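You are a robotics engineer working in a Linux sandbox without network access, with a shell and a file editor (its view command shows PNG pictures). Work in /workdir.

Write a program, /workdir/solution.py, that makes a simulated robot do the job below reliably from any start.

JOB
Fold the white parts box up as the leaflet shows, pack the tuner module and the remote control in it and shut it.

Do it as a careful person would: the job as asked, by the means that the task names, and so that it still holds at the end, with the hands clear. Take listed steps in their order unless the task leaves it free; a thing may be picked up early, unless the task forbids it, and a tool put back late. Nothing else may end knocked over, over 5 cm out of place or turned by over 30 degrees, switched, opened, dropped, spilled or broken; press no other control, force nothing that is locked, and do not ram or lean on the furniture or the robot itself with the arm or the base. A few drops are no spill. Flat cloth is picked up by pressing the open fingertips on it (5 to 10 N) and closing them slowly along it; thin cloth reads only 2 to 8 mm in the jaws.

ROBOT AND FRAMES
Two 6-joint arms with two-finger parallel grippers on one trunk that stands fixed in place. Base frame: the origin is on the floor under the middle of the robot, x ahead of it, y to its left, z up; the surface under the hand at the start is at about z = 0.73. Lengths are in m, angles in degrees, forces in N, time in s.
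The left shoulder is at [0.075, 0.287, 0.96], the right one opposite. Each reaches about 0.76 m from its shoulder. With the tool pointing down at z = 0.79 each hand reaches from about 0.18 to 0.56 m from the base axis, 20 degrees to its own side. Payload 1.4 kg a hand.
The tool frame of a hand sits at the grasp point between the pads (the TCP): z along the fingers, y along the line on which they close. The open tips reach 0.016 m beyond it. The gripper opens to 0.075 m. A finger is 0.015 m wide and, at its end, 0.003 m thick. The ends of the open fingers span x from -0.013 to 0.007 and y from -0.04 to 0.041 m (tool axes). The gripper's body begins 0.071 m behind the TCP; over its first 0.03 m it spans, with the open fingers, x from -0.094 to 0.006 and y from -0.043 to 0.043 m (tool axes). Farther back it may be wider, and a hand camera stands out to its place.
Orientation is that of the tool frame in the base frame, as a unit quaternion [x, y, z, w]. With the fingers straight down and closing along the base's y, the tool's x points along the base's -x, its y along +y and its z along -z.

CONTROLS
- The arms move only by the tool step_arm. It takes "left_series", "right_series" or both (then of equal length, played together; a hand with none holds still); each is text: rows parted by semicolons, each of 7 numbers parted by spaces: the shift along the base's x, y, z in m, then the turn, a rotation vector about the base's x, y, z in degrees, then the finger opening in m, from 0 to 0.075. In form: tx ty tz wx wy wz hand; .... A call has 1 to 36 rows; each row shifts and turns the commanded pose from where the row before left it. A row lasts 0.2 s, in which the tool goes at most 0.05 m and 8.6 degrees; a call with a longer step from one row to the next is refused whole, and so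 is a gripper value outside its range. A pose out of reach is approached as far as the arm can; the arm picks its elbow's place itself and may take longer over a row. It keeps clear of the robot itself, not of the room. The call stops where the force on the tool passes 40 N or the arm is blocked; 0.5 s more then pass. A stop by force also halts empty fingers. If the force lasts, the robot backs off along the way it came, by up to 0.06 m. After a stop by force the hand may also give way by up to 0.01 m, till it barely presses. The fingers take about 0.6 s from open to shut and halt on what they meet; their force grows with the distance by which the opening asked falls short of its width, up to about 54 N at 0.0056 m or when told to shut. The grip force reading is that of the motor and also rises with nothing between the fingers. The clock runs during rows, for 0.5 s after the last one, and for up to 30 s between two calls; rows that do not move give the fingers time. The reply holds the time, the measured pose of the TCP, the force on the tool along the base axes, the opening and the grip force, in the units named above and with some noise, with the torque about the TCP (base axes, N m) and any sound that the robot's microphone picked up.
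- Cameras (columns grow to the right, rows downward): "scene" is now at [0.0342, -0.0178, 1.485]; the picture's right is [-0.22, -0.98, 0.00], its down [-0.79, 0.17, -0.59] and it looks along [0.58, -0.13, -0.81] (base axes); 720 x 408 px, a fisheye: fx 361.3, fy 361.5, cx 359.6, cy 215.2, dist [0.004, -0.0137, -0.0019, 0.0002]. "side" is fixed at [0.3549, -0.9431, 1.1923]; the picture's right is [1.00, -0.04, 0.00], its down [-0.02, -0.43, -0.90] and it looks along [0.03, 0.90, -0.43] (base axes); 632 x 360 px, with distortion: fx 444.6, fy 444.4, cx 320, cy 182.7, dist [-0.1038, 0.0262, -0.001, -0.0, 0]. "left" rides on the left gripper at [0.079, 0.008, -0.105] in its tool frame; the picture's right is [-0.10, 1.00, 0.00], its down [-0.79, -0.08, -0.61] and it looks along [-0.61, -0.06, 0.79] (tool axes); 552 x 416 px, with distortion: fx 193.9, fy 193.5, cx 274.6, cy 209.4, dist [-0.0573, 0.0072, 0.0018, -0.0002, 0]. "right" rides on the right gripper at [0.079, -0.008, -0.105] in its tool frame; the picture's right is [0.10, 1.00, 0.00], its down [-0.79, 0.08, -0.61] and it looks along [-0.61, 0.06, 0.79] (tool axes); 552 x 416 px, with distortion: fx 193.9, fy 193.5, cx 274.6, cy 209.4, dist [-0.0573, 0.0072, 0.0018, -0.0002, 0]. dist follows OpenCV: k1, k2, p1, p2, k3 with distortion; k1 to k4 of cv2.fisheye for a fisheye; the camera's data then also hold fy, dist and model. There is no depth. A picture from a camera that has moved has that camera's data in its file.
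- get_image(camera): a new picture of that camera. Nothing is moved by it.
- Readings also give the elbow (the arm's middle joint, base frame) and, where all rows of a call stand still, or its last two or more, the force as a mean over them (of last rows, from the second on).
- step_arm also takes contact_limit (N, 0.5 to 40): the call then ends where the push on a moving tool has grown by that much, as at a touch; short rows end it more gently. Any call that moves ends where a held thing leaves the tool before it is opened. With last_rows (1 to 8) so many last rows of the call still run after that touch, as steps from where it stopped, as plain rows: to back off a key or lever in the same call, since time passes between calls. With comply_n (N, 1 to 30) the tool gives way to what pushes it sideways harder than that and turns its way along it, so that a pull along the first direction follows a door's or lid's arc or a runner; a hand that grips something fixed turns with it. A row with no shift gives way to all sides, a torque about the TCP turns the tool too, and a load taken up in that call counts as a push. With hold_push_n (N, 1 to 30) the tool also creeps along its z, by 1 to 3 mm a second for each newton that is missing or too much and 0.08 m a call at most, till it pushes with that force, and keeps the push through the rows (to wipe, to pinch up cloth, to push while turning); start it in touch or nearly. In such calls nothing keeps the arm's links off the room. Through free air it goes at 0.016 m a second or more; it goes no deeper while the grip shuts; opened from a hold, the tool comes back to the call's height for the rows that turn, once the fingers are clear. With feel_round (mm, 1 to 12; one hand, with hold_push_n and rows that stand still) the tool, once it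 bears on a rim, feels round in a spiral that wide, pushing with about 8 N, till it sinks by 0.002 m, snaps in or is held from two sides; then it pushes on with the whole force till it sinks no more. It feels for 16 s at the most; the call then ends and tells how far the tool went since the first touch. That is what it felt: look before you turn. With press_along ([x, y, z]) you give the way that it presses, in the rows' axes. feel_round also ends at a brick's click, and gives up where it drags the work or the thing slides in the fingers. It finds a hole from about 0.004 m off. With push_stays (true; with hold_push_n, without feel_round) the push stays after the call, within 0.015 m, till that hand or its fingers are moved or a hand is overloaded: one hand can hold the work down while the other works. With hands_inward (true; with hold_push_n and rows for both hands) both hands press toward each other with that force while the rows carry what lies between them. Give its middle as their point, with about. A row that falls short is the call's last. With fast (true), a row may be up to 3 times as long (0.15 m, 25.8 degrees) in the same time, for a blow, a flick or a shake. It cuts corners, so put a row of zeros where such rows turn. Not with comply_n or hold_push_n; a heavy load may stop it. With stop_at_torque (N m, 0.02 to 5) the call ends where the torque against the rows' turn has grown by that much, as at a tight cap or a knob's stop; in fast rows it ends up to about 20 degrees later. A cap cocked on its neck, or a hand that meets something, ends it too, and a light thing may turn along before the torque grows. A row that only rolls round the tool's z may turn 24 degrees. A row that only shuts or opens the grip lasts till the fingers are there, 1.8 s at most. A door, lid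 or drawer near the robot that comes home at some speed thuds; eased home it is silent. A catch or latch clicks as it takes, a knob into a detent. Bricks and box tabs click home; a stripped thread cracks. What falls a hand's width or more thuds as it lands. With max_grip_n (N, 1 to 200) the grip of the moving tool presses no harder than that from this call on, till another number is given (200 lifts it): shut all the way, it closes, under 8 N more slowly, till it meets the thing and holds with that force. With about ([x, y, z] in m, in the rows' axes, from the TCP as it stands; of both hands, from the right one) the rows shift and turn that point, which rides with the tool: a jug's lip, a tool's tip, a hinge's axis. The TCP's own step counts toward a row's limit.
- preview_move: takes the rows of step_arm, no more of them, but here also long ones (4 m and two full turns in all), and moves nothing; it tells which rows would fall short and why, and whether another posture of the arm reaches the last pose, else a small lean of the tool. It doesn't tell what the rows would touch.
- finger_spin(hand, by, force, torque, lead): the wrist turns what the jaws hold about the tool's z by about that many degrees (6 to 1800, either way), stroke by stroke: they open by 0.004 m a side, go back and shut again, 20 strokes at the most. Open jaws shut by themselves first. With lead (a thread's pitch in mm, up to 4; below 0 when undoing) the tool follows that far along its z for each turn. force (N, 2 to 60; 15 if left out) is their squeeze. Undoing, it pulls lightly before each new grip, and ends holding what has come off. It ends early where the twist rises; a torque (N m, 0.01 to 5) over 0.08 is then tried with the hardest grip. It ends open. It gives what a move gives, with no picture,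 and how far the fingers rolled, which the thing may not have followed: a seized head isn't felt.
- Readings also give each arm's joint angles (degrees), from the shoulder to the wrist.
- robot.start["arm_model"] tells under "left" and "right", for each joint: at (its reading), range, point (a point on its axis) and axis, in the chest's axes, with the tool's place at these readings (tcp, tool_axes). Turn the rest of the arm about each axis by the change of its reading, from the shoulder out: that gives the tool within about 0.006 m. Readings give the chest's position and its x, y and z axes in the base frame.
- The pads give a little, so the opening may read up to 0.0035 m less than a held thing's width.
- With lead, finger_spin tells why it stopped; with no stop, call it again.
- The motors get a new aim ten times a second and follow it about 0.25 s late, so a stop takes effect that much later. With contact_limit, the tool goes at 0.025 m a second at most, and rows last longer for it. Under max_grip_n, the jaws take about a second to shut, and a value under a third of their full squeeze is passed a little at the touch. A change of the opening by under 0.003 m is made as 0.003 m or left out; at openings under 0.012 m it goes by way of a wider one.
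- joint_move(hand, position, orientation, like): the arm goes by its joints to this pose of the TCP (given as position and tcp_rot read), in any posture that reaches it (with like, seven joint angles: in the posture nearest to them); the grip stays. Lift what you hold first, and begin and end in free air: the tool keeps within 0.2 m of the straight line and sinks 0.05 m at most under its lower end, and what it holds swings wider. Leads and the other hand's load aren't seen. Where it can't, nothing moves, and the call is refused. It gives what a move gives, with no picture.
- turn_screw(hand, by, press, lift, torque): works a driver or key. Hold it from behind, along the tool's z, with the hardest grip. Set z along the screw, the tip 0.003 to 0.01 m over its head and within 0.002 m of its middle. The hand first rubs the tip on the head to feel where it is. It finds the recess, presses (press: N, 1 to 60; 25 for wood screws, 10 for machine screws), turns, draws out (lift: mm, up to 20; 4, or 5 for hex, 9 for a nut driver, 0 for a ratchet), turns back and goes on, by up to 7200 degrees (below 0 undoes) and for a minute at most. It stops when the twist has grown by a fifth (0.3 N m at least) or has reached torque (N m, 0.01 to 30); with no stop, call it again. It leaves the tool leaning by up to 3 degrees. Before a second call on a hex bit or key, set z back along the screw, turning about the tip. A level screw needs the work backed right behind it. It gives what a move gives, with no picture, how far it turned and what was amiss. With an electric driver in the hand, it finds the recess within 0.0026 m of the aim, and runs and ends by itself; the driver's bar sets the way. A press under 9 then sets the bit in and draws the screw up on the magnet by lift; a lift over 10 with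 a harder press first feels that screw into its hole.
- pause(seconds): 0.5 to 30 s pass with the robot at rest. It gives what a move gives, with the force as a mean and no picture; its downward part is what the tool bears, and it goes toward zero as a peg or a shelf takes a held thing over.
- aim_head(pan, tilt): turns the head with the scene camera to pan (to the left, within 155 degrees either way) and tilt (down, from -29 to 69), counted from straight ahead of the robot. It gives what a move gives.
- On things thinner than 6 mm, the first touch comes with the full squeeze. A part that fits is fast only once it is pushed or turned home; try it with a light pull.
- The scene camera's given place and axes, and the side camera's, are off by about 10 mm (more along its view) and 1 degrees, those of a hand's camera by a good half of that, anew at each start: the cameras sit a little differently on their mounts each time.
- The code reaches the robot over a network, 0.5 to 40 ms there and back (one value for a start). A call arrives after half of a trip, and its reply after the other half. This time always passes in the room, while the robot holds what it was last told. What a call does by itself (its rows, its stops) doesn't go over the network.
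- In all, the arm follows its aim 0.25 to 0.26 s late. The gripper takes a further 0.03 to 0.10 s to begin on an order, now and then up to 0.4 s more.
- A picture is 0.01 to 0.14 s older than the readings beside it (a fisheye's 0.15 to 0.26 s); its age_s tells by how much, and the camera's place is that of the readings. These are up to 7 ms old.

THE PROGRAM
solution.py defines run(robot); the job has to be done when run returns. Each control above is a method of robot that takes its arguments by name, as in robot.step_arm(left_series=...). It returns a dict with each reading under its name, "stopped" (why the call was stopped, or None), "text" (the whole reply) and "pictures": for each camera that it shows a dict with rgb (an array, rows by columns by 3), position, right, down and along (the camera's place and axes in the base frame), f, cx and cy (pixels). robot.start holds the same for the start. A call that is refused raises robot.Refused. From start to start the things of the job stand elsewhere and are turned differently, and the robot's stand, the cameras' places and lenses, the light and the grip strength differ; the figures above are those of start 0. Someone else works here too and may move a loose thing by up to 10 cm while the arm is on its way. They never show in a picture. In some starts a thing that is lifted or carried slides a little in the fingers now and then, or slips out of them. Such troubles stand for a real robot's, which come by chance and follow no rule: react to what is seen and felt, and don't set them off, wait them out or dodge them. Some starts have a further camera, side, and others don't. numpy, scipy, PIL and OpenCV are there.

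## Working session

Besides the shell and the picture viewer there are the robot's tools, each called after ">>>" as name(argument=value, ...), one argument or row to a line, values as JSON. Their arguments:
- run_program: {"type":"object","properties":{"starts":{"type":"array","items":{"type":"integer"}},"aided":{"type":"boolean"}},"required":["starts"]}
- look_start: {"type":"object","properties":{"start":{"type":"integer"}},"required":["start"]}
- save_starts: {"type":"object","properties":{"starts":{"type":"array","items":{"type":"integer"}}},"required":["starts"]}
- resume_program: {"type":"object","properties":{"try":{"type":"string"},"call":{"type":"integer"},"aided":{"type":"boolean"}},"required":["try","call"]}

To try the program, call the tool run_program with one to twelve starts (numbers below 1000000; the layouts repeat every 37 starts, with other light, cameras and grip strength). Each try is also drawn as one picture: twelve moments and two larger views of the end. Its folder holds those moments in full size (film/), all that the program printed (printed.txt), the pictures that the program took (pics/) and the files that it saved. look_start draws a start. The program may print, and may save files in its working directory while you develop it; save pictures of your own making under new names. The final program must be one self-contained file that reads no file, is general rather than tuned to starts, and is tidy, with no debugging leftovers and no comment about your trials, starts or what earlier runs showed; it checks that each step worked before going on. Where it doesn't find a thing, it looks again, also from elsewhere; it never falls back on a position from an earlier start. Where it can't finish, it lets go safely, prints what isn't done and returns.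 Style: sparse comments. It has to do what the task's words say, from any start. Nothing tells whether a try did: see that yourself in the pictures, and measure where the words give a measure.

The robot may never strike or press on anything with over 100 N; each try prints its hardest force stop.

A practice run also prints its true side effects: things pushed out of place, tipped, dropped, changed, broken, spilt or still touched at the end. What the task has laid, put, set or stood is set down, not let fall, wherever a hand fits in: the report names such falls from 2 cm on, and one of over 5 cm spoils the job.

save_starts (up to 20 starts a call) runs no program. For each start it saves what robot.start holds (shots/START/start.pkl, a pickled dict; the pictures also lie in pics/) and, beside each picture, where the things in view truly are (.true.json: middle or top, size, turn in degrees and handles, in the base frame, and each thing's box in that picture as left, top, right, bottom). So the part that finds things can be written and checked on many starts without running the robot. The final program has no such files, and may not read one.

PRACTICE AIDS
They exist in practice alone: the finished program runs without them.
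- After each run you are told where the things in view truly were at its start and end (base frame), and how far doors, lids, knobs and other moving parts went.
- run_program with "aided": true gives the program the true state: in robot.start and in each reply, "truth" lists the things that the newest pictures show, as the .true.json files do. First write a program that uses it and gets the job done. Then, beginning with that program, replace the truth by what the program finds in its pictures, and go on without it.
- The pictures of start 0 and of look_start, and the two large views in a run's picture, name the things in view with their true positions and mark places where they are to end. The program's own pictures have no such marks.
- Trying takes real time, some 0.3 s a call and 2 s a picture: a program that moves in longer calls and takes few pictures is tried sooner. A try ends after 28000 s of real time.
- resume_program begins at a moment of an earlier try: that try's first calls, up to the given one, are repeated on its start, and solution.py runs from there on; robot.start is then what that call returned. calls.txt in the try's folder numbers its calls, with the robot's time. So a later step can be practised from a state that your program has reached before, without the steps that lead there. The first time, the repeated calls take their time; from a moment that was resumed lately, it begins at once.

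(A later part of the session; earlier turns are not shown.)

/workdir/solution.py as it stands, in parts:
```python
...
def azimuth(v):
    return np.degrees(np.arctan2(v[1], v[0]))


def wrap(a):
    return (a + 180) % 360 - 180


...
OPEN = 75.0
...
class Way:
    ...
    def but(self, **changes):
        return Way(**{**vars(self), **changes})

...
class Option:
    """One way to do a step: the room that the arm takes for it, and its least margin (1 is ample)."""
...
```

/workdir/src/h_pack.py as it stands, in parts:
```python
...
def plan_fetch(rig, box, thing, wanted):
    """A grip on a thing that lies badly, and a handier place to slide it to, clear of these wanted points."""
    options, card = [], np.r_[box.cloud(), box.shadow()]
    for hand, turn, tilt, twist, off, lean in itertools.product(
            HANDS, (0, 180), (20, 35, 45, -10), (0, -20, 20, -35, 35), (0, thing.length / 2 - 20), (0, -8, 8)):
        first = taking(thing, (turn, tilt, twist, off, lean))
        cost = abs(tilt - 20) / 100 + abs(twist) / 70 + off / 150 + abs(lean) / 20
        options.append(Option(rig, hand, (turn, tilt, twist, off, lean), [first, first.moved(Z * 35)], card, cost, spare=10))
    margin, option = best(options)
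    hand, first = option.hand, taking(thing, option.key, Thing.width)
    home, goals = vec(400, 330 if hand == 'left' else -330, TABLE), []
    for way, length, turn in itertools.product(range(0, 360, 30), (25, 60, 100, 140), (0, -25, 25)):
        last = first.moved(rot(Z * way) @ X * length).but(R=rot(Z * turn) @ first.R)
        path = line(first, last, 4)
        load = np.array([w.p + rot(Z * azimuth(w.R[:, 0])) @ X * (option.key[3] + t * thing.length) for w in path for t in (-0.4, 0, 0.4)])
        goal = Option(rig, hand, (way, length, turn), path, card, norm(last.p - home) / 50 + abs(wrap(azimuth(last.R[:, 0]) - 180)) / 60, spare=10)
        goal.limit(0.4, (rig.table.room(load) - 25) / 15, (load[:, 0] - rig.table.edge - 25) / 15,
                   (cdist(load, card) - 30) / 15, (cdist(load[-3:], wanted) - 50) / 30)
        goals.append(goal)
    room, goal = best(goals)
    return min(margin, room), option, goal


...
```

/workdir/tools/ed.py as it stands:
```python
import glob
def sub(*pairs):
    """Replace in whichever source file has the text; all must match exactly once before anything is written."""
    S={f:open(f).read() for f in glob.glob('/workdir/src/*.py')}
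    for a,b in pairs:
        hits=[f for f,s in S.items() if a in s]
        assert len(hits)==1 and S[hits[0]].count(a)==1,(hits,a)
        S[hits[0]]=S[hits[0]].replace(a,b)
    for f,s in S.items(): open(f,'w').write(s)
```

```bash
cd /workdir; PYTHONPATH=tools python - <<'EOF'
from ed import sub
sub(("""        goal = Option(rig, hand, (way, length, turn), path, card, norm(last.p - home) / 50 + abs(wrap(azimuth(last.R[:, 0]) - 180)) / 60, spare=10)
""","""        cost = norm(last.p - home) / 50 + abs(wrap(azimuth(last.R[:, 0]) - 180)) / 60
        goal = Option(rig, hand, (way, length, turn), [*path, last.but(opening=OPEN + 10)], card, cost, spare=10)
"""))
EOF
sed -n 1,95p src/c_see.py; cat tools/build.py; python tools/build.py final; python -m pyflakes solution.py 2>&1 | head; wc solution.py; python tools/build.py lib;  OMP_NUM_THREADS=1 timeout 400 python /tmp/p37.py 9 12 23 34 13 18 26
```

```text
# ---------------------------------------------------------------- seeing

class Camera:
    def __init__(self, picture):
        self.rgb = np.asarray(picture['rgb'])
        self.develop()
        self.p = vec(*picture['position']) * 1000
        self.R = self.square([picture[k] for k in ('right', 'down', 'along')])
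        self.f, self.centre = vec(picture['f'], picture.get('fy', picture['f'])), vec(picture['cx'], picture['cy'])
        self.k = vec(*picture.get('dist', [0] * 5))
        self.fisheye = picture.get('model') == 'fisheye'

    def develop(self):
        self.red, green, self.blue = cv2.split(cv2.GaussianBlur(self.rgb.astype(np.float32), (0, 0), 0.7))
        self.grey = (self.red + green + self.blue) / 3
        self.light = np.log(self.grey + 8)
        self.warmth = (self.red - self.blue) / (self.red + self.blue + 10)

    @staticmethod
    def square(axes):
        u, _, v = np.linalg.svd(np.array(axes, float).T)
        return u @ v

    def placed(self, p, R):
        cam = copy.copy(self)
        cam.p, cam.R = p, R
        return cam

    def shifted(self, x):
        return self.placed(self.p + self.R @ x[:3], self.R @ rot(x[3:]))

    def project(self, points):
        x, y, z = np.moveaxis((points - self.p) @ self.R, -1, 0)
        k = self.k
        if self.fisheye:
            r = np.hypot(x, y) + 1e-9
            t = np.arctan2(r, z)
            scale = t * np.polyval([*k[3::-1], 1], t * t) / r
            u, v = x * scale, y * scale
        else:
            z = np.maximum(z, 0.1)
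            x, y = x / z, y / z
            r = np.minimum(x * x + y * y, 5.0)
            scale = 1 + r * (k[0] + r * (k[1] + r * k[4]))
            u = x * scale + 2 * k[2] * x * y + k[3] * (r + 2 * x * x)
            v = y * scale + k[2] * (r + 2 * y * y) + 2 * k[3] * x * y
        return np.stack([u, v], -1) * self.f + self.centre

    def sees(self, points, border=4):
        size = np.array(self.rgb.shape[1::-1])
        view, at = points - self.p, self.project(points)
        ahead = view @ self.R[:, 2] > 0.35 * norm(view, axis=-1)
        return ahead & (at > border).all(-1) & (at < size - 1 - border).all(-1)

    def across(self, points, along):
        """Where edges lie in the picture, the normals there, and their pixels per mm."""
        at = self.project(points)
        t = self.project(points + along) - at
        size = norm(t, axis=-1) + 1e-9
        return at, t[:, ::-1] * (-1, 1) / size[:, None], size


def sample(image, at):
    return map_coordinates(image, [at[..., 1], at[..., 0]], order=1, mode='nearest')


def peak(slopes, scores, steps):
    i = np.clip(scores.argmax(1), 1, slopes.shape[1] - 2)
    rows = np.arange(len(i))
    a, b, c = slopes[rows, i - 1], slopes[rows, i], slopes[rows, i + 1]
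    return scores[rows, i], steps[i] + 0.5 * np.clip(0.5 * (a - c) / np.minimum(a - 2 * b + c, -1e-6), -1, 1)


def hidden(eye, rays, far, balls):
    centres, found = balls[:, :3] - eye, np.zeros(len(rays), bool)
    grazing = np.sqrt(np.maximum(dot(centres, centres) - balls[:, 3] ** 2, 0))
    for i in range(0, len(rays), 4000):
        along = rays[i:i + 4000] @ centres.T
        found[i:i + 4000] = ((along > grazing) & (along < far[i:i + 4000, None])).any(1)
    return found


def fit_mount(picture, hand):
    """The pose of a hand's camera in its tool frame, from the edges of the open fingers."""
    s = 1 if hand == 'left' else -1
    axes = [(-0.0975 * s, 0.9952, 0), (-0.787, -0.077 * s, -0.6121), (-0.6092, -0.0598 * s, 0.7908)]
    first = Camera(picture).placed(vec(79.4, s * 7.8, -104.9), Camera.square(axes))
    corners = np.array([(7.14, 18.78, -42), (6.15, 7.48, -12.32), (6.15, 2.74, 14.46), (6.15, 0, 14.46),
                        (-6.12, 0, 14.46), (-34.49, 0.78, -20)]) + Y * OPEN / 2
    spread = (np.linspace(0.1, 0.9, 12), np.linspace(0.15, 0.85, 10), [0.5] * 3, (0.35, 0.5, 0.65),
              np.linspace(0.1, 0.9, 12))
    edges = [((a + (b - a) * t) * (1, side, 1), side * (b - a) * (1, side, 1) / 100)
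             for side in (1, -1) for a, b, ts in zip(corners, corners[1:], spread) for t in ts]
import sys,glob,re
# build.py [experiment.py] : debug build; build.py final : strips the lines marked #D
src=''.join(open(f).read() for f in sorted(glob.glob('/workdir/src/[a-y]*_*.py')))
if sys.argv[1:]==['final']:
    open('/workdir/solution.py','w').write(''.join(l for l in src.splitlines(True) if not l.rstrip().endswith('#D')))
else:
    dbg=open('/workdir/src/z_debug.py').read() if glob.glob('/workdir/src/z_debug.py') else ''
    open('/workdir/dev/lib.py','w').write(src+dbg)
    if sys.argv[1:]!=['lib']: open('/workdir/solution.py','w').write(src+dbg+''.join(open(f).read() for f in sys.argv[1:]))
python3.13: No module named pyflakes
  2102  13566 101704 solution.py
9* e300 520 105 152 r | FETCH(t 0.4 (180, 20, 0, 0, 0) (90, 140, 25)) [413 170 152] .4 1 | [413 145 179] 1.2 1 1 1 1 .4 1.2 .6 | .9 1 1.2 1 1.1 | [383 120 186] .1 .1 | [398 20 179] .6 (0.6) .4 (0.5) 1 267s
12* e200 337 159 215 l | 1.2 1 | [398 145 179] .5 1 1 1 1 1 1.2 .7 | 1 1 .7 1 .5 | [368 120 179] .2 .1 | [398 20 179] .6 (0.6) .9 (0.5) 1 263s
23* e190 322 -4 342 r | 1.2 1 | [398 5 361] 1 1 1 1 1 1 1.2 1 | 1.2 1 1 1 1.1 | .3 .1 | .6 (-3.6) FETCH(t 0.4 (180, -10, -20, 0, 8) (0, 140, 25)) (0.6) .9 (0.9) 1 44s
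34* e185 303 13 334 r | 1.2 1 | [398 -20 361] .9 1 .4 1 1 1 1.2 1 | 1.2 1 .8 1 1.2 | .4 .1 | .6 (-5.2) FETCH(t 0.4 (180, -10, -35, 0, 8) (330, 140, 25)) (0.6) .9 (0.9) 1 39s
13* e335 493 68 163 r | [428 -5 163] .5 1 | [398 -5 179] 1.1 1 1 1 1 1 1.2 1 | [443 -5 179] .5 1 1.1 1 1.2 | .3 .1 | .6 (0.6) .9 (-1.6) FETCH(r 0.4 (180, 20, 0, 0, 8) (150, 140, -25)) (0.9) 1 47s
18* e350 505 61 193 r | [443 70 193] .7 1 | [428 45 179] .7 .9 1 1 1 1 1.2 1 | [458 70 179] .5 1 .5 1 1.1 | [413 -5 179] .3 .2 | .6 (-3.4) FETCH(t 0.4 (180, 45, 20, 15.0, 0) (210, 140, 0)) (0.6) .9 (0.6) 1 47s
26* e255 421 31 170 r | 1.1 1 | [398 -5 179] 1.1 1 1 1 1 1 1.2 1 | 1 1 1.2 1 1.1 | .3 .1 | .6 (0.6) .9 (-4.0) FETCH(r 0.3 (180, 45, 20, 0, 0) (210, 140, 25)) (0.9) 1 42s
```

```bash
cd /workdir; sed -i 's/(25, 60, 100, 140), (0, -25, 25)/(25, 60, 100, 140, 190), (0, -25, 25)/' src/h_pack.py; python tools/build.py exp/full.py; rm -rf /tmp/src_076; cp -r src /tmp/src_076; (OMP_NUM_THREADS=1 timeout 500 python /tmp/p37.py 9 12 > /tmp/p37.out 2>&1 &)
```

```text
(no output)
```

>>> run_program(
  starts=[127,128,130,131,132,133,135,136,139,140,141,143],
  aided=true,
)

```text
start 127: the program ran to its end; ended at 1216 s after 576 calls; force stops 0; side effects: none; picture: runs/076_start127/film.png
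truly, at the start (base frame, m): white parts box middle [0.481, -0.044, 0.731], turned 176.0 degrees; tuner module middle [0.447, 0.284, 0.738], turned -138.0 degrees; white parts box inside top [0.481, -0.046, 0.733], turned 176.0 degrees; remote control middle [0.54, -0.418, 0.738], turned -130.0 degrees; white parts box right front ear middle [0.364, 0.063, 0.731], turned to -0.0 degrees (shut 90.0, open 0.0); white parts box right back ear middle [0.349, -0.132, 0.731], turned to 0.0 degrees (shut 90.0, open 0.0); white parts box right lid wing middle [0.353, -0.235, 0.731], turned to 0.0 degrees (shut 90.0, open 0.0); white parts box right side middle [0.356, -0.035, 0.731], turned to -0.0 degrees (shut 90.0, open 0.0); white parts box inner wall middle [0.494, 0.12, 0.731], turned to -0.0 degrees (shut 90.0, open 0.0); white parts box wall top middle [0.492, 0.088, 0.731], turned to -0.0 degrees (shut 90.0, open 0.0); white parts box front wall middle [0.489, 0.056, 0.731], turned to -0.0 degrees (shut 90.0, open 0.0); white parts box back wall middle [0.474, -0.145, 0.731], turned to -0.0 degrees (shut 90.0, open 0.0); white parts box lid middle [0.466, -0.24, 0.731], turned to -0.0 degrees (shut 90.0, open 0.0); white parts box lid flap middle [0.459, -0.331, 0.731], turned to -0.0 degrees (shut 90.0, open 0.0); white parts box left front ear middle [0.614, 0.043, 0.731], turned to -0.0 degrees (shut 90.0, open 0.0); white parts box left lid wing middle [0.58, -0.252, 0.731], turned to 0.0 degrees (shut 90.0, open 0.0)
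truly, at the end (base frame, m): white parts box middle [0.399, 0.0, 0.731], turned 179.0 degrees; tuner module middle [0.387, 0.019, 0.741], turned -91.0 degrees; white parts box inside top [0.399, -0.002, 0.733], turned 179.0 degrees; remote control middle [0.396, -0.037, 0.741], turned -91.0 degrees; white parts box wall top middle [0.4, 0.068, 0.79], turned to 81.0 degrees (shut 90.0, open 0.0); white parts box right front ear middle [0.333, 0.069, 0.761], turned to 89.6 degrees (shut 90.0, open 0.0); green magnet ring middle [0.388, -0.586, 0.745], turned -78.0 degrees; white parts box right back ear middle [0.331, -0.067, 0.761], turned to 90.7 degrees (shut 90.0, open 0.0); white parts box back wall middle [0.398, -0.073, 0.761], turned to 88.1 degrees (shut 90.0, open 0.0); white parts box front wall middle [0.4, 0.071, 0.761], turned to 89.6 degrees (shut 90.0, open 0.0); white parts box inner wall middle [0.4, 0.064, 0.762], turned to 98.2 degrees (shut 90.0, open 0.0); white parts box lid flap middle [0.4, 0.06, 0.76], turned to 85.8 degrees (shut 90.0, open 0.0); white parts box left back ear middle [0.465, -0.069, 0.761], turned to 90.9 degrees (shut 90.0, open 0.0); spacer ring middle [0.488, -0.585, 0.745], turned -90.0 degrees; white parts box left front ear middle [0.467, 0.067, 0.761], turned to 89.6 degrees (shut 90.0, open 0.0); white parts box lid middle [0.399, -0.007, 0.787], turned to 94.0 degrees (shut 90.0, open 0.0)
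truly, parts that move: white parts box right front ear turns from 90 (shut) to 0 (open) degrees: -0 at the start, -56 to 143.3 on the way, 89.6 at the end; white parts box right back ear turns from 90 (shut) to 0 (open) degrees: 0 at the start, -56.2 to 162.6 on the way, 90.7 at the end; white parts box right lid wing turns from 90 (shut) to 0 (open) degrees: 0 at the start, 0 to 167.8 on the way, 99.5 at the end; white parts box right side turns from 90 (shut) to 0 (open) degrees: -0 at the start, -0 to 156.2 on the way, 89.7 at the end; white parts box inner wall turns from 90 (shut) to 0 (open) degrees: -0 at the start, -0 to 109.9 on the way, 98.2 at the end; white parts box wall top turns from 90 (shut) to 0 (open) degrees: -0 at the start, -0.3 to 97 on the way, 81 at the end; white parts box front wall turns from 90 (shut) to 0 (open) degrees: -0 at the start, -0.1 to 90 on the way, 89.6 at the end; white parts box back wall turns from 90 (shut) to 0 (open) degrees: -0 at the start, -1.2 to 90.6 on the way, 88.1 at the end

start 128: the program ran to its end; ended at 1004 s after 485 calls; force stops 0; side effects: none; picture: runs/076_start128/film.png
truly, at the start (base frame, m): white parts box middle [0.412, 0.085, 0.731], turned 162.0 degrees; tuner module middle [0.307, 0.477, 0.738], turned -76.0 degrees; white parts box inside top [0.411, 0.083, 0.733], turned 162.0 degrees; remote control middle [0.482, -0.312, 0.738], turned -85.0 degrees; spacer ring middle [0.388, -0.485, 0.745], turned -90.0 degrees; green magnet ring middle [0.288, -0.486, 0.745], turned -78.0 degrees; red magnet ring middle [0.383, -0.55, 0.745], turned -105.0 degrees; white parts box inner wall middle [0.462, 0.242, 0.731], turned to -0.0 degrees (shut 90.0, open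 0.0); blue magnet ring middle [0.288, -0.552, 0.745], turned -78.0 degrees; white parts box wall top middle [0.453, 0.212, 0.731], turned to -0.0 degrees (shut 90.0, open 0.0); white parts box right front ear middle [0.322, 0.216, 0.731], turned to -0.0 degrees (shut 90.0, open 0.0); ring board middle [0.338, -0.585, 0.737], turned -90.0 degrees; white parts box front wall middle [0.443, 0.181, 0.731], turned to -0.0 degrees (shut 90.0, open 0.0); green magnet ring middle [0.383, -0.618, 0.745], turned -105.0 degrees; magnet carrier middle [0.528, -0.5, 0.751], turned -90.0 degrees; spacer ring middle [0.293, -0.619, 0.745], turned -90.0 degrees
truly, at the end (base frame, m): white parts box middle [0.407, -0.005, 0.731], turned 180.0 degrees; tuner module middle [0.399, 0.013, 0.741], turned -90.0 degrees; white parts box inside top [0.407, -0.006, 0.733], turned 180.0 degrees; remote control middle [0.402, -0.041, 0.741], turned -90.0 degrees; green magnet ring middle [0.288, -0.486, 0.745], turned -78.0 degrees; spacer ring middle [0.388, -0.485, 0.745], turned -90.0 degrees; blue magnet ring middle [0.288, -0.552, 0.745], turned -78.0 degrees; red magnet ring middle [0.383, -0.55, 0.745], turned -105.0 degrees; white parts box right back ear middle [0.339, -0.072, 0.761], turned to 91.1 degrees (shut 90.0, open 0.0); ring board middle [0.338, -0.585, 0.737], turned -90.0 degrees; white parts box right front ear middle [0.34, 0.064, 0.761], turned to 89.6 degrees (shut 90.0, open 0.0); white parts box wall top middle [0.407, 0.064, 0.79], turned to 80.0 degrees (shut 90.0, open 0.0); white parts box back wall middle [0.406, -0.077, 0.761], turned to 88.1 degrees (shut 90.0, open 0.0); magnet carrier middle [0.528, -0.5, 0.751], turned -90.0 degrees; white parts box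 front wall middle [0.407, 0.067, 0.761], turned to 89.6 degrees (shut 90.0, open 0.0); spacer ring middle [0.293, -0.619, 0.745], turned -90.0 degrees
truly, parts that move: white parts box inner wall turns from 90 (shut) to 0 (open) degrees: -0 at the start, -0 to 109.1 on the way, 99.2 at the end; white parts box wall top turns from 90 (shut) to 0 (open) degrees: -0 at the start, -0 to 96.5 on the way, 80 at the end; white parts box right front ear turns from 90 (shut) to 0 (open) degrees: -0 at the start, -27.9 to 145.9 on the way, 89.6 at the end; white parts box front wall turns from 90 (shut) to 0 (open) degrees: -0 at the start, -0.1 to 89.9 on the way, 89.6 at the end; white parts box lid flap turns from 90 (shut) to 0 (open) degrees: -0 at the start, -0 to 115.4 on the way, 86.2 at the end; white parts box right side turns from 90 (shut) to 0 (open) degrees: -0 at the start, -0 to 148.5 on the way, 89.6 at the end; white parts box lid turns from 90 (shut) to 0 (open) degrees: -0 at the start, -0.1 to 93.7 on the way, 93.7 at the end; white parts box right lid wing turns from 90 (shut) to 0 (open) degrees: 0 at the start, 0 to 168.9 on the way, 99.8 at the end

start 130: the program ran to its end; ended at 614 s after 304 calls; force stops 1, the hardest at 40 N; side effects: none; picture: runs/076_start130/film.png
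truly, at the start (base frame, m): white parts box middle [0.483, 0.033, 0.731], turned 141.0 degrees; tuner module middle [0.369, 0.255, 0.738], turned -8.0 degrees; white parts box inside top [0.482, 0.032, 0.733], turned 141.0 degrees; remote control middle [0.47, -0.301, 0.738], turned -79.0 degrees; white parts box right side middle [0.385, 0.112, 0.731], turned to -0.0 degrees (shut 90.0, open 0.0); white parts box right front ear middle [0.447, 0.188, 0.731], turned to -0.0 degrees (shut 90.0, open 0.0); white parts box right back ear middle [0.324, 0.036, 0.731], turned to 0.0 degrees (shut 90.0, open 0.0); white parts box right lid wing middle [0.269, -0.05, 0.731], turned to 0.0 degrees (shut 90.0, open 0.0); white parts box front wall middle [0.546, 0.112, 0.731], turned to -0.0 degrees (shut 90.0, open 0.0); white parts box wall top middle [0.566, 0.137, 0.731], turned to -0.0 degrees (shut 90.0, open 0.0); white parts box lid middle [0.359, -0.119, 0.731], turned to 0.0 degrees (shut 90.0, open 0.0); white parts box lid flap middle [0.302, -0.19, 0.731], turned to -0.0 degrees (shut 90.0, open 0.0); white parts box inner wall middle [0.587, 0.162, 0.731], turned to -0.0 degrees (shut 90.0, open 0.0); white parts box back wall middle [0.419, -0.045, 0.731], turned to -0.0 degrees (shut 90.0, open 0.0); white parts box left lid wing middle [0.446, -0.193, 0.731], turned to 0.0 degrees (shut 90.0, open 0.0); white parts box left side middle [0.58, -0.046, 0.731], turned to 0.0 degrees (shut 90.0, open 0.0)
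truly, at the end (base frame, m): white parts box middle [0.615, 0.023, 0.732], turned -179.0 degrees; tuner module middle [0.369, 0.255, 0.738], turned -8.0 degrees; white parts box inside top [0.615, 0.021, 0.733], turned -179.0 degrees; remote control middle [0.489, -0.334, 0.738], turned -81.0 degrees; green magnet ring middle [0.338, -0.486, 0.745], turned -78.0 degrees; spacer ring middle [0.438, -0.485, 0.745], turned -90.0 degrees; blue magnet ring middle [0.338, -0.552, 0.745], turned -78.0 degrees; red magnet ring middle [0.433, -0.55, 0.745], turned -105.0 degrees; ring board middle [0.388, -0.585, 0.737], turned -90.0 degrees; white parts box right lid wing middle [0.505, -0.179, 0.732], turned to 0.1 degrees (shut 90.0, open 0.0); spacer ring middle [0.343, -0.619, 0.745], turned -90.0 degrees; green magnet ring middle [0.433, -0.618, 0.745], turned -105.0 degrees; magnet carrier middle [0.578, -0.5, 0.751], turned -90.0 degrees; white parts box lid flap middle [0.62, -0.264, 0.732], turned to 0.0 degrees (shut 90.0, open 0.0); white parts box right back ear middle [0.49, -0.051, 0.76], turned to -83.6 degrees (shut 90.0, open 0.0); white parts box right front ear middle [0.546, 0.092, 0.761], turned to 85.9 degrees (shut 90.0, open 0.0)
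truly, parts that move: white parts box right side turns from 90 (shut) to 0 (open) degrees: -0 at the start, -0 to 158.8 on the way, 89.8 at the end; white parts box right front ear turns from 90 (shut) to 0 (open) degrees: -0 at the start, -70.6 to 145.6 on the way, 85.9 at the end; white parts box right back ear turns from 90 (shut) to 0 (open) degrees: 0 at the start, -140.1 to 0.1 on the way, -83.6 at the end; white parts box right lid wing turns from 90 (shut) to 0 (open) degrees: 0 at the start, 0 to 0.1 on the way, 0.1 at the end; white parts box front wall turns from 90 (shut) to 0 (open) degrees: -0 at the start, -0.6 to 0.8 on the way, -0.1 at the end; white parts box wall top turns from 90 (shut) to 0 (open) degrees: -0 at the start, -0.5 to 1 on the way, -0.4 at the end; white parts box lid turns from 90 (shut) to 0 (open) degrees: 0 at the start, -0.6 to 0.3 on the way, -0.1 at the end; white parts box lid flap turns from 90 (shut) to 0 (open) degrees: -0 at the start, -0 to -0 on the way, 0 at the end

start 131: the program ran to its end; ended at 1206 s after 591 calls; force stops 0; side effects: none; picture: runs/076_start131/film.png
truly, at the start (base frame, m): white parts box middle [0.504, -0.022, 0.731], turned -164.0 degrees; tuner module middle [0.412, 0.381, 0.738], turned 31.0 degrees; white parts box inside top [0.505, -0.023, 0.733], turned -164.0 degrees; remote control middle [0.464, -0.373, 0.738], turned -146.0 degrees; white parts box right front ear middle [0.357, 0.039, 0.731], turned to -0.0 degrees (shut 90.0, open 0.0); white parts box inner wall middle [0.46, 0.137, 0.731], turned to -0.0 degrees (shut 90.0, open 0.0); white parts box wall top middle [0.469, 0.107, 0.731], turned to -0.0 degrees (shut 90.0, open 0.0);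 white parts box front wall middle [0.477, 0.075, 0.731], turned to -0.0 degrees (shut 90.0, open 0.0); white parts box right side middle [0.383, -0.055, 0.731], turned to 0.0 degrees (shut 90.0, open 0.0); white parts box right back ear middle [0.41, -0.149, 0.731], turned to 0.0 degrees (shut 90.0, open 0.0); white parts box right lid wing middle [0.448, -0.244, 0.731], turned to 0.0 degrees (shut 90.0, open 0.0); white parts box left front ear middle [0.599, 0.106, 0.731], turned to -0.0 degrees (shut 90.0, open 0.0); white parts box back wall middle [0.531, -0.119, 0.731], turned to -0.0 degrees (shut 90.0, open 0.0); white parts box left side middle [0.625, 0.012, 0.731], turned to 0.0 degrees (shut 90.0, open 0.0); white parts box lid middle [0.557, -0.211, 0.731], turned to -0.0 degrees (shut 90.0, open 0.0); white parts box lid flap middle [0.581, -0.298, 0.731], turned to -0.0 degrees (shut 90.0, open 0.0)
truly, at the end (base frame, m): white parts box middle [0.441, 0.034, 0.731], turned 176.0 degrees; tuner module middle [0.429, 0.052, 0.741], turned -94.0 degrees; white parts box inside top [0.441, 0.032, 0.733], turned 176.0 degrees; remote control middle [0.429, -0.002, 0.741], turned -95.0 degrees; white parts box right front ear middle [0.323, 0.121, 0.76], turned to -68.2 degrees (shut 90.0, open 0.0); white parts box wall top middle [0.446, 0.102, 0.79], turned to 79.5 degrees (shut 90.0, open 0.0); white parts box front wall middle [0.446, 0.106, 0.761], turned to 89.6 degrees (shut 90.0, open 0.0); white parts box inner wall middle [0.446, 0.099, 0.762], turned to 99.7 degrees (shut 90.0, open 0.0); white parts box lid flap middle [0.445, 0.094, 0.761], turned to 86.9 degrees (shut 90.0, open 0.0); green magnet ring middle [0.438, -0.586, 0.745],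 turned -78.0 degrees; white parts box right side middle [0.345, 0.04, 0.761], turned to 89.7 degrees (shut 90.0, open 0.0); white parts box right lid wing middle [0.354, 0.036, 0.766], turned to 101.6 degrees (shut 90.0, open 0.0); white parts box right back ear middle [0.37, -0.027, 0.761], turned to 94.7 degrees (shut 90.0, open 0.0); white parts box left front ear middle [0.513, 0.098, 0.761], turned to 89.6 degrees (shut 90.0, open 0.0); white parts box lid middle [0.441, 0.027, 0.788], turned to 93.1 degrees (shut 90.0, open 0.0); white parts box back wall middle [0.437, -0.038, 0.761], turned to 88.4 degrees (shut 90.0, open 0.0)
truly, parts that move: white parts box right front ear turns from 90 (shut) to 0 (open) degrees: -0 at the start, -70.7 to -0 on the way, -68.2 at the end; white parts box inner wall turns from 90 (shut) to 0 (open) degrees: -0 at the start, -1.5 to 109 on the way, 99.7 at the end; white parts box wall top turns from 90 (shut) to 0 (open) degrees: -0 at the start, -0 to 93.7 on the way, 79.5 at the end; white parts box front wall turns from 90 (shut) to 0 (open) degrees: -0 at the start, -0.1 to 89.9 on the way, 89.6 at the end; white parts box right side turns from 90 (shut) to 0 (open) degrees: 0 at the start, 0 to 158.8 on the way, 89.7 at the end; white parts box right back ear turns from 90 (shut) to 0 (open) degrees: 0 at the start, -70.7 to 165.4 on the way, 94.7 at the end; white parts box right lid wing turns from 90 (shut) to 0 (open) degrees: 0 at the start, 0 to 171.9 on the way, 101.6 at the end; white parts box left front ear turns from 90 (shut) to 0 (open) degrees: -0 at the start, -17 to 145.9 on the way, 89.6 at the end

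start 132: the program ran to its end; ended at 995 s after 494 calls; force stops 0; side effects: none; picture: runs/076_start132/film.png
truly, at the start (base frame, m): white parts box middle [0.43, -0.006, 0.731], turned 179.0 degrees; tuner module middle [0.43, 0.393, 0.738], turned -161.0 degrees; white parts box inside top [0.43, -0.008, 0.733], turned 179.0 degrees; remote control middle [0.33, -0.397, 0.738], turned 53.0 degrees; white parts box right back ear middle [0.304, -0.102, 0.731], turned to 0.0 degrees (shut 90.0, open 0.0); white parts box right lid wing middle [0.314, -0.204, 0.731], turned to 0.0 degrees (shut 90.0, open 0.0); white parts box right front ear middle [0.306, 0.093, 0.731], turned to -0.0 degrees (shut 90.0, open 0.0); white parts box right side middle [0.304, -0.005, 0.731], turned to -0.0 degrees (shut 90.0, open 0.0); white parts box back wall middle [0.429, -0.107, 0.731], turned to -0.0 degrees (shut 90.0, open 0.0); white parts box lid middle [0.428, -0.202, 0.731], turned to -0.0 degrees (shut 90.0, open 0.0); white parts box front wall middle [0.431, 0.095, 0.731], turned to -0.0 degrees (shut 90.0, open 0.0); white parts box wall top middle [0.432, 0.127, 0.731], turned to -0.0 degrees (shut 90.0, open 0.0); white parts box lid flap middle [0.427, -0.293, 0.731], turned to -0.0 degrees (shut 90.0, open 0.0); white parts box inner wall middle [0.432, 0.159, 0.731], turned to -0.0 degrees (shut 90.0, open 0.0); white parts box left lid wing middle [0.542, -0.207, 0.731], turned to 0.0 degrees (shut 90.0, open 0.0); white parts box left back ear middle [0.555, -0.105, 0.731], turned to 0.0 degrees (shut 90.0, open 0.0)
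truly, at the end (base frame, m): white parts box middle [0.389, 0.003, 0.731], turned -180.0 degrees; tuner module middle [0.386, 0.02, 0.741], turned 89.0 degrees; white parts box inside top [0.389, 0.002, 0.733], turned -180.0 degrees; remote control middle [0.382, -0.033, 0.741], turned 90.0 degrees; green magnet ring middle [0.288, -0.586, 0.745], turned -78.0 degrees; white parts box wall top middle [0.389, 0.072, 0.79], turned to 80.5 degrees (shut 90.0, open 0.0); white parts box right back ear middle [0.321, -0.065, 0.761], turned to 90.6 degrees (shut 90.0, open 0.0); white parts box right front ear middle [0.321, 0.072, 0.761], turned to 89.6 degrees (shut 90.0, open 0.0); spacer ring middle [0.388, -0.585, 0.745], turned -90.0 degrees; white parts box back wall middle [0.389, -0.069, 0.761], turned to 88.0 degrees (shut 90.0, open 0.0); white parts box front wall middle [0.389, 0.075, 0.761], turned to 89.6 degrees (shut 90.0, open 0.0); white parts box inner wall middle [0.389, 0.068, 0.762], turned to 98.7 degrees (shut 90.0, open 0.0); white parts box lid flap middle [0.389, 0.063, 0.761], turned to 86.1 degrees (shut 90.0, open 0.0); white parts box left back ear middle [0.456, -0.064, 0.761], turned to 90.8 degrees (shut 90.0, open 0.0); white parts box left front ear middle [0.456, 0.072, 0.761], turned to 89.6 degrees (shut 90.0, open 0.0); blue magnet ring middle [0.288, -0.652, 0.745], turned -78.0 degrees
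truly, parts that move: white parts box right back ear turns from 90 (shut) to 0 (open) degrees: 0 at the start, -28.9 to 164.3 on the way, 90.6 at the end; white parts box right lid wing turns from 90 (shut) to 0 (open) degrees: 0 at the start, 0 to 166.9 on the way, 98.8 at the end; white parts box right front ear turns from 90 (shut) to 0 (open) degrees: -0 at the start, -28.5 to 145.7 on the way, 89.6 at the end; white parts box right side turns from 90 (shut) to 0 (open) degrees: -0 at the start, -0 to 148.7 on the way, 89.6 at the end; white parts box back wall turns from 90 (shut) to 0 (open) degrees: -0 at the start, -0.2 to 90.6 on the way, 88 at the end; white parts box lid turns from 90 (shut) to 0 (open) degrees: -0 at the start, -0.1 to 93.7 on the way, 93.7 at the end; white parts box front wall turns from 90 (shut) to 0 (open) degrees: -0 at the start, -0.1 to 90 on the way, 89.6 at the end; white parts box wall top turns from 90 (shut) to 0 (open) degrees: -0 at the start, -0.1 to 95.9 on the way, 80.5 at the end

start 133: the program ran to its end; ended at 1125 s after 554 calls; force stops 0; side effects: none; picture: runs/076_start133/film.png
truly, at the start (base frame, m): white parts box middle [0.343, 0.121, 0.731], turned -169.0 degrees; tuner module middle [0.284, 0.398, 0.738], turned 114.0 degrees; white parts box inside top [0.343, 0.119, 0.733], turned -169.0 degrees; remote control middle [0.355, -0.36, 0.738], turned 110.0 degrees; spacer ring middle [0.338, -0.485, 0.745], turned -90.0 degrees; green magnet ring middle [0.238, -0.486, 0.745], turned -78.0 degrees; white parts box front wall middle [0.324, 0.22, 0.731], turned to -0.0 degrees (shut 90.0, open 0.0); white parts box wall top middle [0.318, 0.251, 0.731], turned to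 -0.0 degrees (shut 90.0, open 0.0); white parts box inner wall middle [0.313, 0.283, 0.731], turned to -0.0 degrees (shut 90.0, open 0.0); red magnet ring middle [0.333, -0.55, 0.745], turned -105.0 degrees; blue magnet ring middle [0.238, -0.552, 0.745], turned -78.0 degrees; white parts box right front ear middle [0.202, 0.193, 0.731], turned to -0.0 degrees (shut 90.0, open 0.0); white parts box left front ear middle [0.448, 0.24, 0.731], turned to -0.0 degrees (shut 90.0, open 0.0); ring board middle [0.288, -0.585, 0.737], turned -90.0 degrees; white parts box right side middle [0.219, 0.097, 0.731], turned to -0.0 degrees (shut 90.0, open 0.0); magnet carrier middle [0.478, -0.5, 0.751], turned -90.0 degrees
truly, at the end (base frame, m): white parts box middle [0.392, 0.033, 0.731], turned 178.0 degrees; tuner module middle [0.4, 0.05, 0.741], turned 86.0 degrees; white parts box inside top [0.392, 0.031, 0.733], turned 178.0 degrees; remote control middle [0.392, -0.003, 0.741], turned 88.0 degrees; spacer ring middle [0.338, -0.485, 0.745], turned -90.0 degrees; green magnet ring middle [0.238, -0.486, 0.745], turned -78.0 degrees; red magnet ring middle [0.333, -0.55, 0.745], turned -105.0 degrees; blue magnet ring middle [0.238, -0.552, 0.745], turned -78.0 degrees; white parts box wall top middle [0.394, 0.102, 0.79], turned to 80.5 degrees (shut 90.0, open 0.0); magnet carrier middle [0.478, -0.5, 0.751], turned -90.0 degrees; white parts box front wall middle [0.395, 0.105, 0.761], turned to 89.6 degrees (shut 90.0, open 0.0); white parts box inner wall middle [0.394, 0.098, 0.762], turned to 98.7 degrees (shut 90.0, open 0.0); white parts box lid flap middle [0.394, 0.093, 0.76], turned to 85.9 degrees (shut 90.0, open 0.0); ring board middle [0.288,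 -0.585, 0.737], turned -90.0 degrees; white parts box left front ear middle [0.462, 0.099, 0.761], turned to 89.6 degrees (shut 90.0, open 0.0); green magnet ring middle [0.333, -0.618, 0.745], turned -105.0 degrees
truly, parts that move: white parts box front wall turns from 90 (shut) to 0 (open) degrees: -0 at the start, -0.2 to 89.9 on the way, 89.6 at the end; white parts box wall top turns from 90 (shut) to 0 (open) degrees: -0 at the start, -0.2 to 97 on the way, 80.5 at the end; white parts box inner wall turns from 90 (shut) to 0 (open) degrees: -0 at the start, -1.6 to 108.1 on the way, 98.7 at the end; white parts box right front ear turns from 90 (shut) to 0 (open) degrees: -0 at the start, -17.4 to 146.2 on the way, 89.6 at the end; white parts box left front ear turns from 90 (shut) to 0 (open) degrees: -0 at the start, -30.2 to 145.8 on the way, 89.6 at the end; white parts box right side turns from 90 (shut) to 0 (open) degrees: -0 at the start, -0 to 144.2 on the way, 89.7 at the end; white parts box lid flap turns from 90 (shut) to 0 (open) degrees: -0 at the start, -0 to 115.3 on the way, 85.9 at the end; white parts box right lid wing turns from 90 (shut) to 0 (open) degrees: 0 at the start, 0 to 168.3 on the way, 99.5 at the end

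start 135: the program ran to its end; ended at 1062 s after 532 calls; force stops 1, the hardest at 40 N; side effects: none; picture: runs/076_start135/film.png
truly, at the start (base frame, m): white parts box middle [0.39, 0.037, 0.731], turned -160.0 degrees; tuner module middle [0.539, 0.353, 0.738], turned -89.0 degrees; white parts box inside top [0.391, 0.035, 0.733], turned -160.0 degrees; remote control middle [0.416, -0.35, 0.738], turned 36.0 degrees; white parts box right back ear middle [0.305, -0.098, 0.731], turned to 0.0 degrees (shut 90.0, open 0.0); white parts box right lid wing middle [0.351, -0.189, 0.731], turned to 0.0 degrees (shut 90.0, open 0.0); white parts box right side middle [0.272, -0.006, 0.731], turned to -0.0 degrees (shut 90.0, open 0.0); white parts box back wall middle [0.424, -0.058, 0.731], turned to -0.0 degrees (shut 90.0, open 0.0); white parts box front wall middle [0.355, 0.132, 0.731], turned to -0.0 degrees (shut 90.0, open 0.0); white parts box wall top middle [0.344, 0.162, 0.731], turned to -0.0 degrees (shut 90.0, open 0.0); white parts box right front ear middle [0.239, 0.086, 0.731], turned to -0.0 degrees (shut 90.0, open 0.0); white parts box inner wall middle [0.334, 0.192, 0.731], turned to -0.0 degrees (shut 90.0, open 0.0); white parts box lid middle [0.457, -0.147, 0.731], turned to -0.0 degrees (shut 90.0, open 0.0); white parts box left front ear middle [0.474, 0.172, 0.731], turned to -0.0 degrees (shut 90.0, open 0.0); white parts box lid flap middle [0.488, -0.233, 0.731], turned to -0.0 degrees (shut 90.0, open 0.0); white parts box left side middle [0.508, 0.08, 0.731], turned to 0.0 degrees (shut 90.0, open 0.0)
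truly, at the end (base frame, m): white parts box middle [0.397, 0.008, 0.731], turned -179.0 degrees; tuner module middle [0.388, 0.027, 0.741], turned -90.0 degrees; white parts box inside top [0.397, 0.007, 0.733], turned -179.0 degrees; remote control middle [0.391, -0.028, 0.741], turned 91.0 degrees; green magnet ring middle [0.288, -0.486, 0.745], turned -78.0 degrees; spacer ring middle [0.388, -0.485, 0.745], turned -90.0 degrees; blue magnet ring middle [0.288, -0.552, 0.745], turned -78.0 degrees; red magnet ring middle [0.383, -0.55, 0.745], turned -105.0 degrees; white parts box wall top middle [0.396, 0.077, 0.79], turned to 80.8 degrees (shut 90.0, open 0.0); white parts box right front ear middle [0.329, 0.076, 0.761], turned to 89.6 degrees (shut 90.0, open 0.0); ring board middle [0.338, -0.585, 0.737], turned -90.0 degrees; white parts box right back ear middle [0.33, -0.06, 0.761], turned to 91.0 degrees (shut 90.0, open 0.0); white parts box front wall middle [0.396, 0.08, 0.761], turned to 89.6 degrees (shut 90.0, open 0.0); white parts box inner wall middle [0.396, 0.073, 0.762], turned to 98.4 degrees (shut 90.0, open 0.0); white parts box back wall middle [0.398, -0.064, 0.761], turned to 88.1 degrees (shut 90.0, open 0.0); magnet carrier middle [0.528, -0.5, 0.751], turned -90.0 degrees
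truly, parts that move: white parts box right back ear turns from 90 (shut) to 0 (open) degrees: 0 at the start, -29.7 to 161.9 on the way, 91 at the end; white parts box right lid wing turns from 90 (shut) to 0 (open) degrees: 0 at the start, 0 to 170 on the way, 100.5 at the end; white parts box right side turns from 90 (shut) to 0 (open) degrees: -0 at the start, -0 to 148.9 on the way, 89.6 at the end; white parts box back wall turns from 90 (shut) to 0 (open) degrees: -0 at the start, -1.3 to 90.6 on the way, 88.1 at the end; white parts box front wall turns from 90 (shut) to 0 (open) degrees: -0 at the start, -0.2 to 89.9 on the way, 89.6 at the end; white parts box wall top turns from 90 (shut) to 0 (open) degrees: -0 at the start, -0.1 to 96.2 on the way, 80.8 at the end; white parts box right front ear turns from 90 (shut) to 0 (open) degrees: -0 at the start, -29.3 to 146.4 on the way, 89.6 at the end; white parts box inner wall turns from 90 (shut) to 0 (open) degrees: -0 at the start, -0 to 109.3 on the way, 98.4 at the end

start 136: the program ran to its end; ended at 1137 s after 559 calls; force stops 0; side effects: none; picture: runs/076_start136/film.png
truly, at the start (base frame, m): white parts box middle [0.319, 0.01, 0.731], turned 10.0 degrees; tuner module middle [0.477, 0.273, 0.738], turned 91.0 degrees; white parts box inside top [0.318, 0.012, 0.733], turned 10.0 degrees; remote control middle [0.322, -0.358, 0.738], turned 150.0 degrees; white parts box right lid wing middle [0.395, 0.227, 0.731], turned to 0.0 degrees (shut 90.0, open 0.0); white parts box back wall middle [0.301, 0.109, 0.731], turned to -0.0 degrees (shut 90.0, open 0.0); white parts box lid middle [0.284, 0.203, 0.731], turned to -0.0 degrees (shut 90.0, open 0.0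); white parts box right back ear middle [0.425, 0.128, 0.731], turned to 0.0 degrees (shut 90.0, open 0.0); white parts box lid flap middle [0.268, 0.293, 0.731], turned to -0.0 degrees (shut 90.0, open 0.0); white parts box right side middle [0.442, 0.032, 0.731], turned to -0.0 degrees (shut 90.0, open 0.0); white parts box left lid wing middle [0.171, 0.186, 0.731], turned to 0.0 degrees (shut 90.0, open 0.0); white parts box left back ear middle [0.178, 0.084, 0.731], turned to 0.0 degrees (shut 90.0, open 0.0); white parts box inner wall middle [0.348, -0.152, 0.731], turned to -0.0 degrees (shut 90.0, open 0.0); white parts box wall top middle [0.342, -0.121, 0.731], turned to -0.0 degrees (shut 90.0, open 0.0); white parts box front wall middle [0.336, -0.089, 0.731], turned to -0.0 degrees (shut 90.0, open 0.0); white parts box left front ear middle [0.212, -0.108, 0.731], turned to -0.0 degrees (shut 90.0, open 0.0)
truly, at the end (base frame, m): white parts box middle [0.39, 0.016, 0.731], turned 2.0 degrees; tuner module middle [0.386, -0.006, 0.741], turned 89.0 degrees; white parts box inside top [0.39, 0.017, 0.733], turned 2.0 degrees; remote control middle [0.392, 0.049, 0.741], turned 91.0 degrees; spacer ring middle [0.338, -0.485, 0.745], turned -90.0 degrees; green magnet ring middle [0.238, -0.486, 0.745], turned -78.0 degrees; red magnet ring middle [0.333, -0.55, 0.745], turned -105.0 degrees; blue magnet ring middle [0.238, -0.552, 0.745], turned -78.0 degrees; magnet carrier middle [0.478, -0.5, 0.751], turned -90.0 degrees; white parts box left back ear middle [0.32, 0.081, 0.761], turned to 89.8 degrees (shut 90.0, open 0.0); ring board middle [0.288, -0.585, 0.737], turned -90.0 degrees; white parts box back wall middle [0.387, 0.088, 0.761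], turned to 88.0 degrees (shut 90.0, open 0.0); white parts box wall top middle [0.392, -0.053, 0.79], turned to 82.3 degrees (shut 90.0, open 0.0); white parts box left front ear middle [0.325, -0.055, 0.761], turned to 89.6 degrees (shut 90.0, open 0.0); green magnet ring middle [0.333, -0.618, 0.745], turned -105.0 degrees; spacer ring middle [0.243, -0.619, 0.745], turned -90.0 degrees
truly, parts that move: white parts box right lid wing turns from 90 (shut) to 0 (open) degrees: 0 at the start, 0 to 170.4 on the way, 100.2 at the end; white parts box back wall turns from 90 (shut) to 0 (open) degrees: -0 at the start, -1.2 to 90.6 on the way, 88 at the end; white parts box lid turns from 90 (shut) to 0 (open) degrees: -0 at the start, -0.3 to 94.3 on the way, 94.3 at the end; white parts box right back ear turns from 90 (shut) to 0 (open) degrees: 0 at the start, -23 to 167.9 on the way, 89.9 at the end; white parts box lid flap turns from 90 (shut) to 0 (open) degrees: -0 at the start, -0 to 108.8 on the way, 84.5 at the end; white parts box right side turns from 90 (shut) to 0 (open) degrees: -0 at the start, -0 to 146.4 on the way, 89.7 at the end; white parts box left lid wing turns from 90 (shut) to 0 (open) degrees: 0 at the start, 0 to 169.5 on the way, 100 at the end; white parts box left back ear turns from 90 (shut) to 0 (open) degrees: 0 at the start, -13.1 to 161 on the way, 89.8 at the end

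start 139: the program ran to its end; ended at 1238 s after 624 calls; force stops 0; side effects: none; picture: runs/076_start139/film.png
truly, at the start (base frame, m): white parts box middle [0.423, 0.064, 0.731], turned -4.0 degrees; tuner module middle [0.454, 0.512, 0.738], turned 54.0 degrees; white parts box inside top [0.423, 0.066, 0.733], turned -4.0 degrees; remote control middle [0.493, -0.178, 0.738], turned -111.0 degrees; green magnet ring middle [0.338, -0.436, 0.745], turned -78.0 degrees; blue magnet ring middle [0.338, -0.502, 0.745], turned -78.0 degrees; spacer ring middle [0.438, -0.435, 0.745], turned -90.0 degrees; red magnet ring middle [0.433, -0.5, 0.745], turned -105.0 degrees; ring board middle [0.388, -0.535, 0.737], turned -90.0 degrees; spacer ring middle [0.343, -0.569, 0.745], turned -90.0 degrees; green magnet ring middle [0.433, -0.568, 0.745], turned -105.0 degrees; red magnet ring middle [0.338, -0.636, 0.745], turned -78.0 degrees; white parts box left lid wing middle [0.322, 0.271, 0.731], turned to 0.0 degrees (shut 90.0, open 0.0); blue magnet ring middle [0.433, -0.634, 0.745], turned -105.0 degrees; white parts box left back ear middle [0.304, 0.17, 0.731], turned to 0.0 degrees (shut 90.0, open 0.0); magnet carrier middle [0.578, -0.45, 0.751], turned -90.0 degrees
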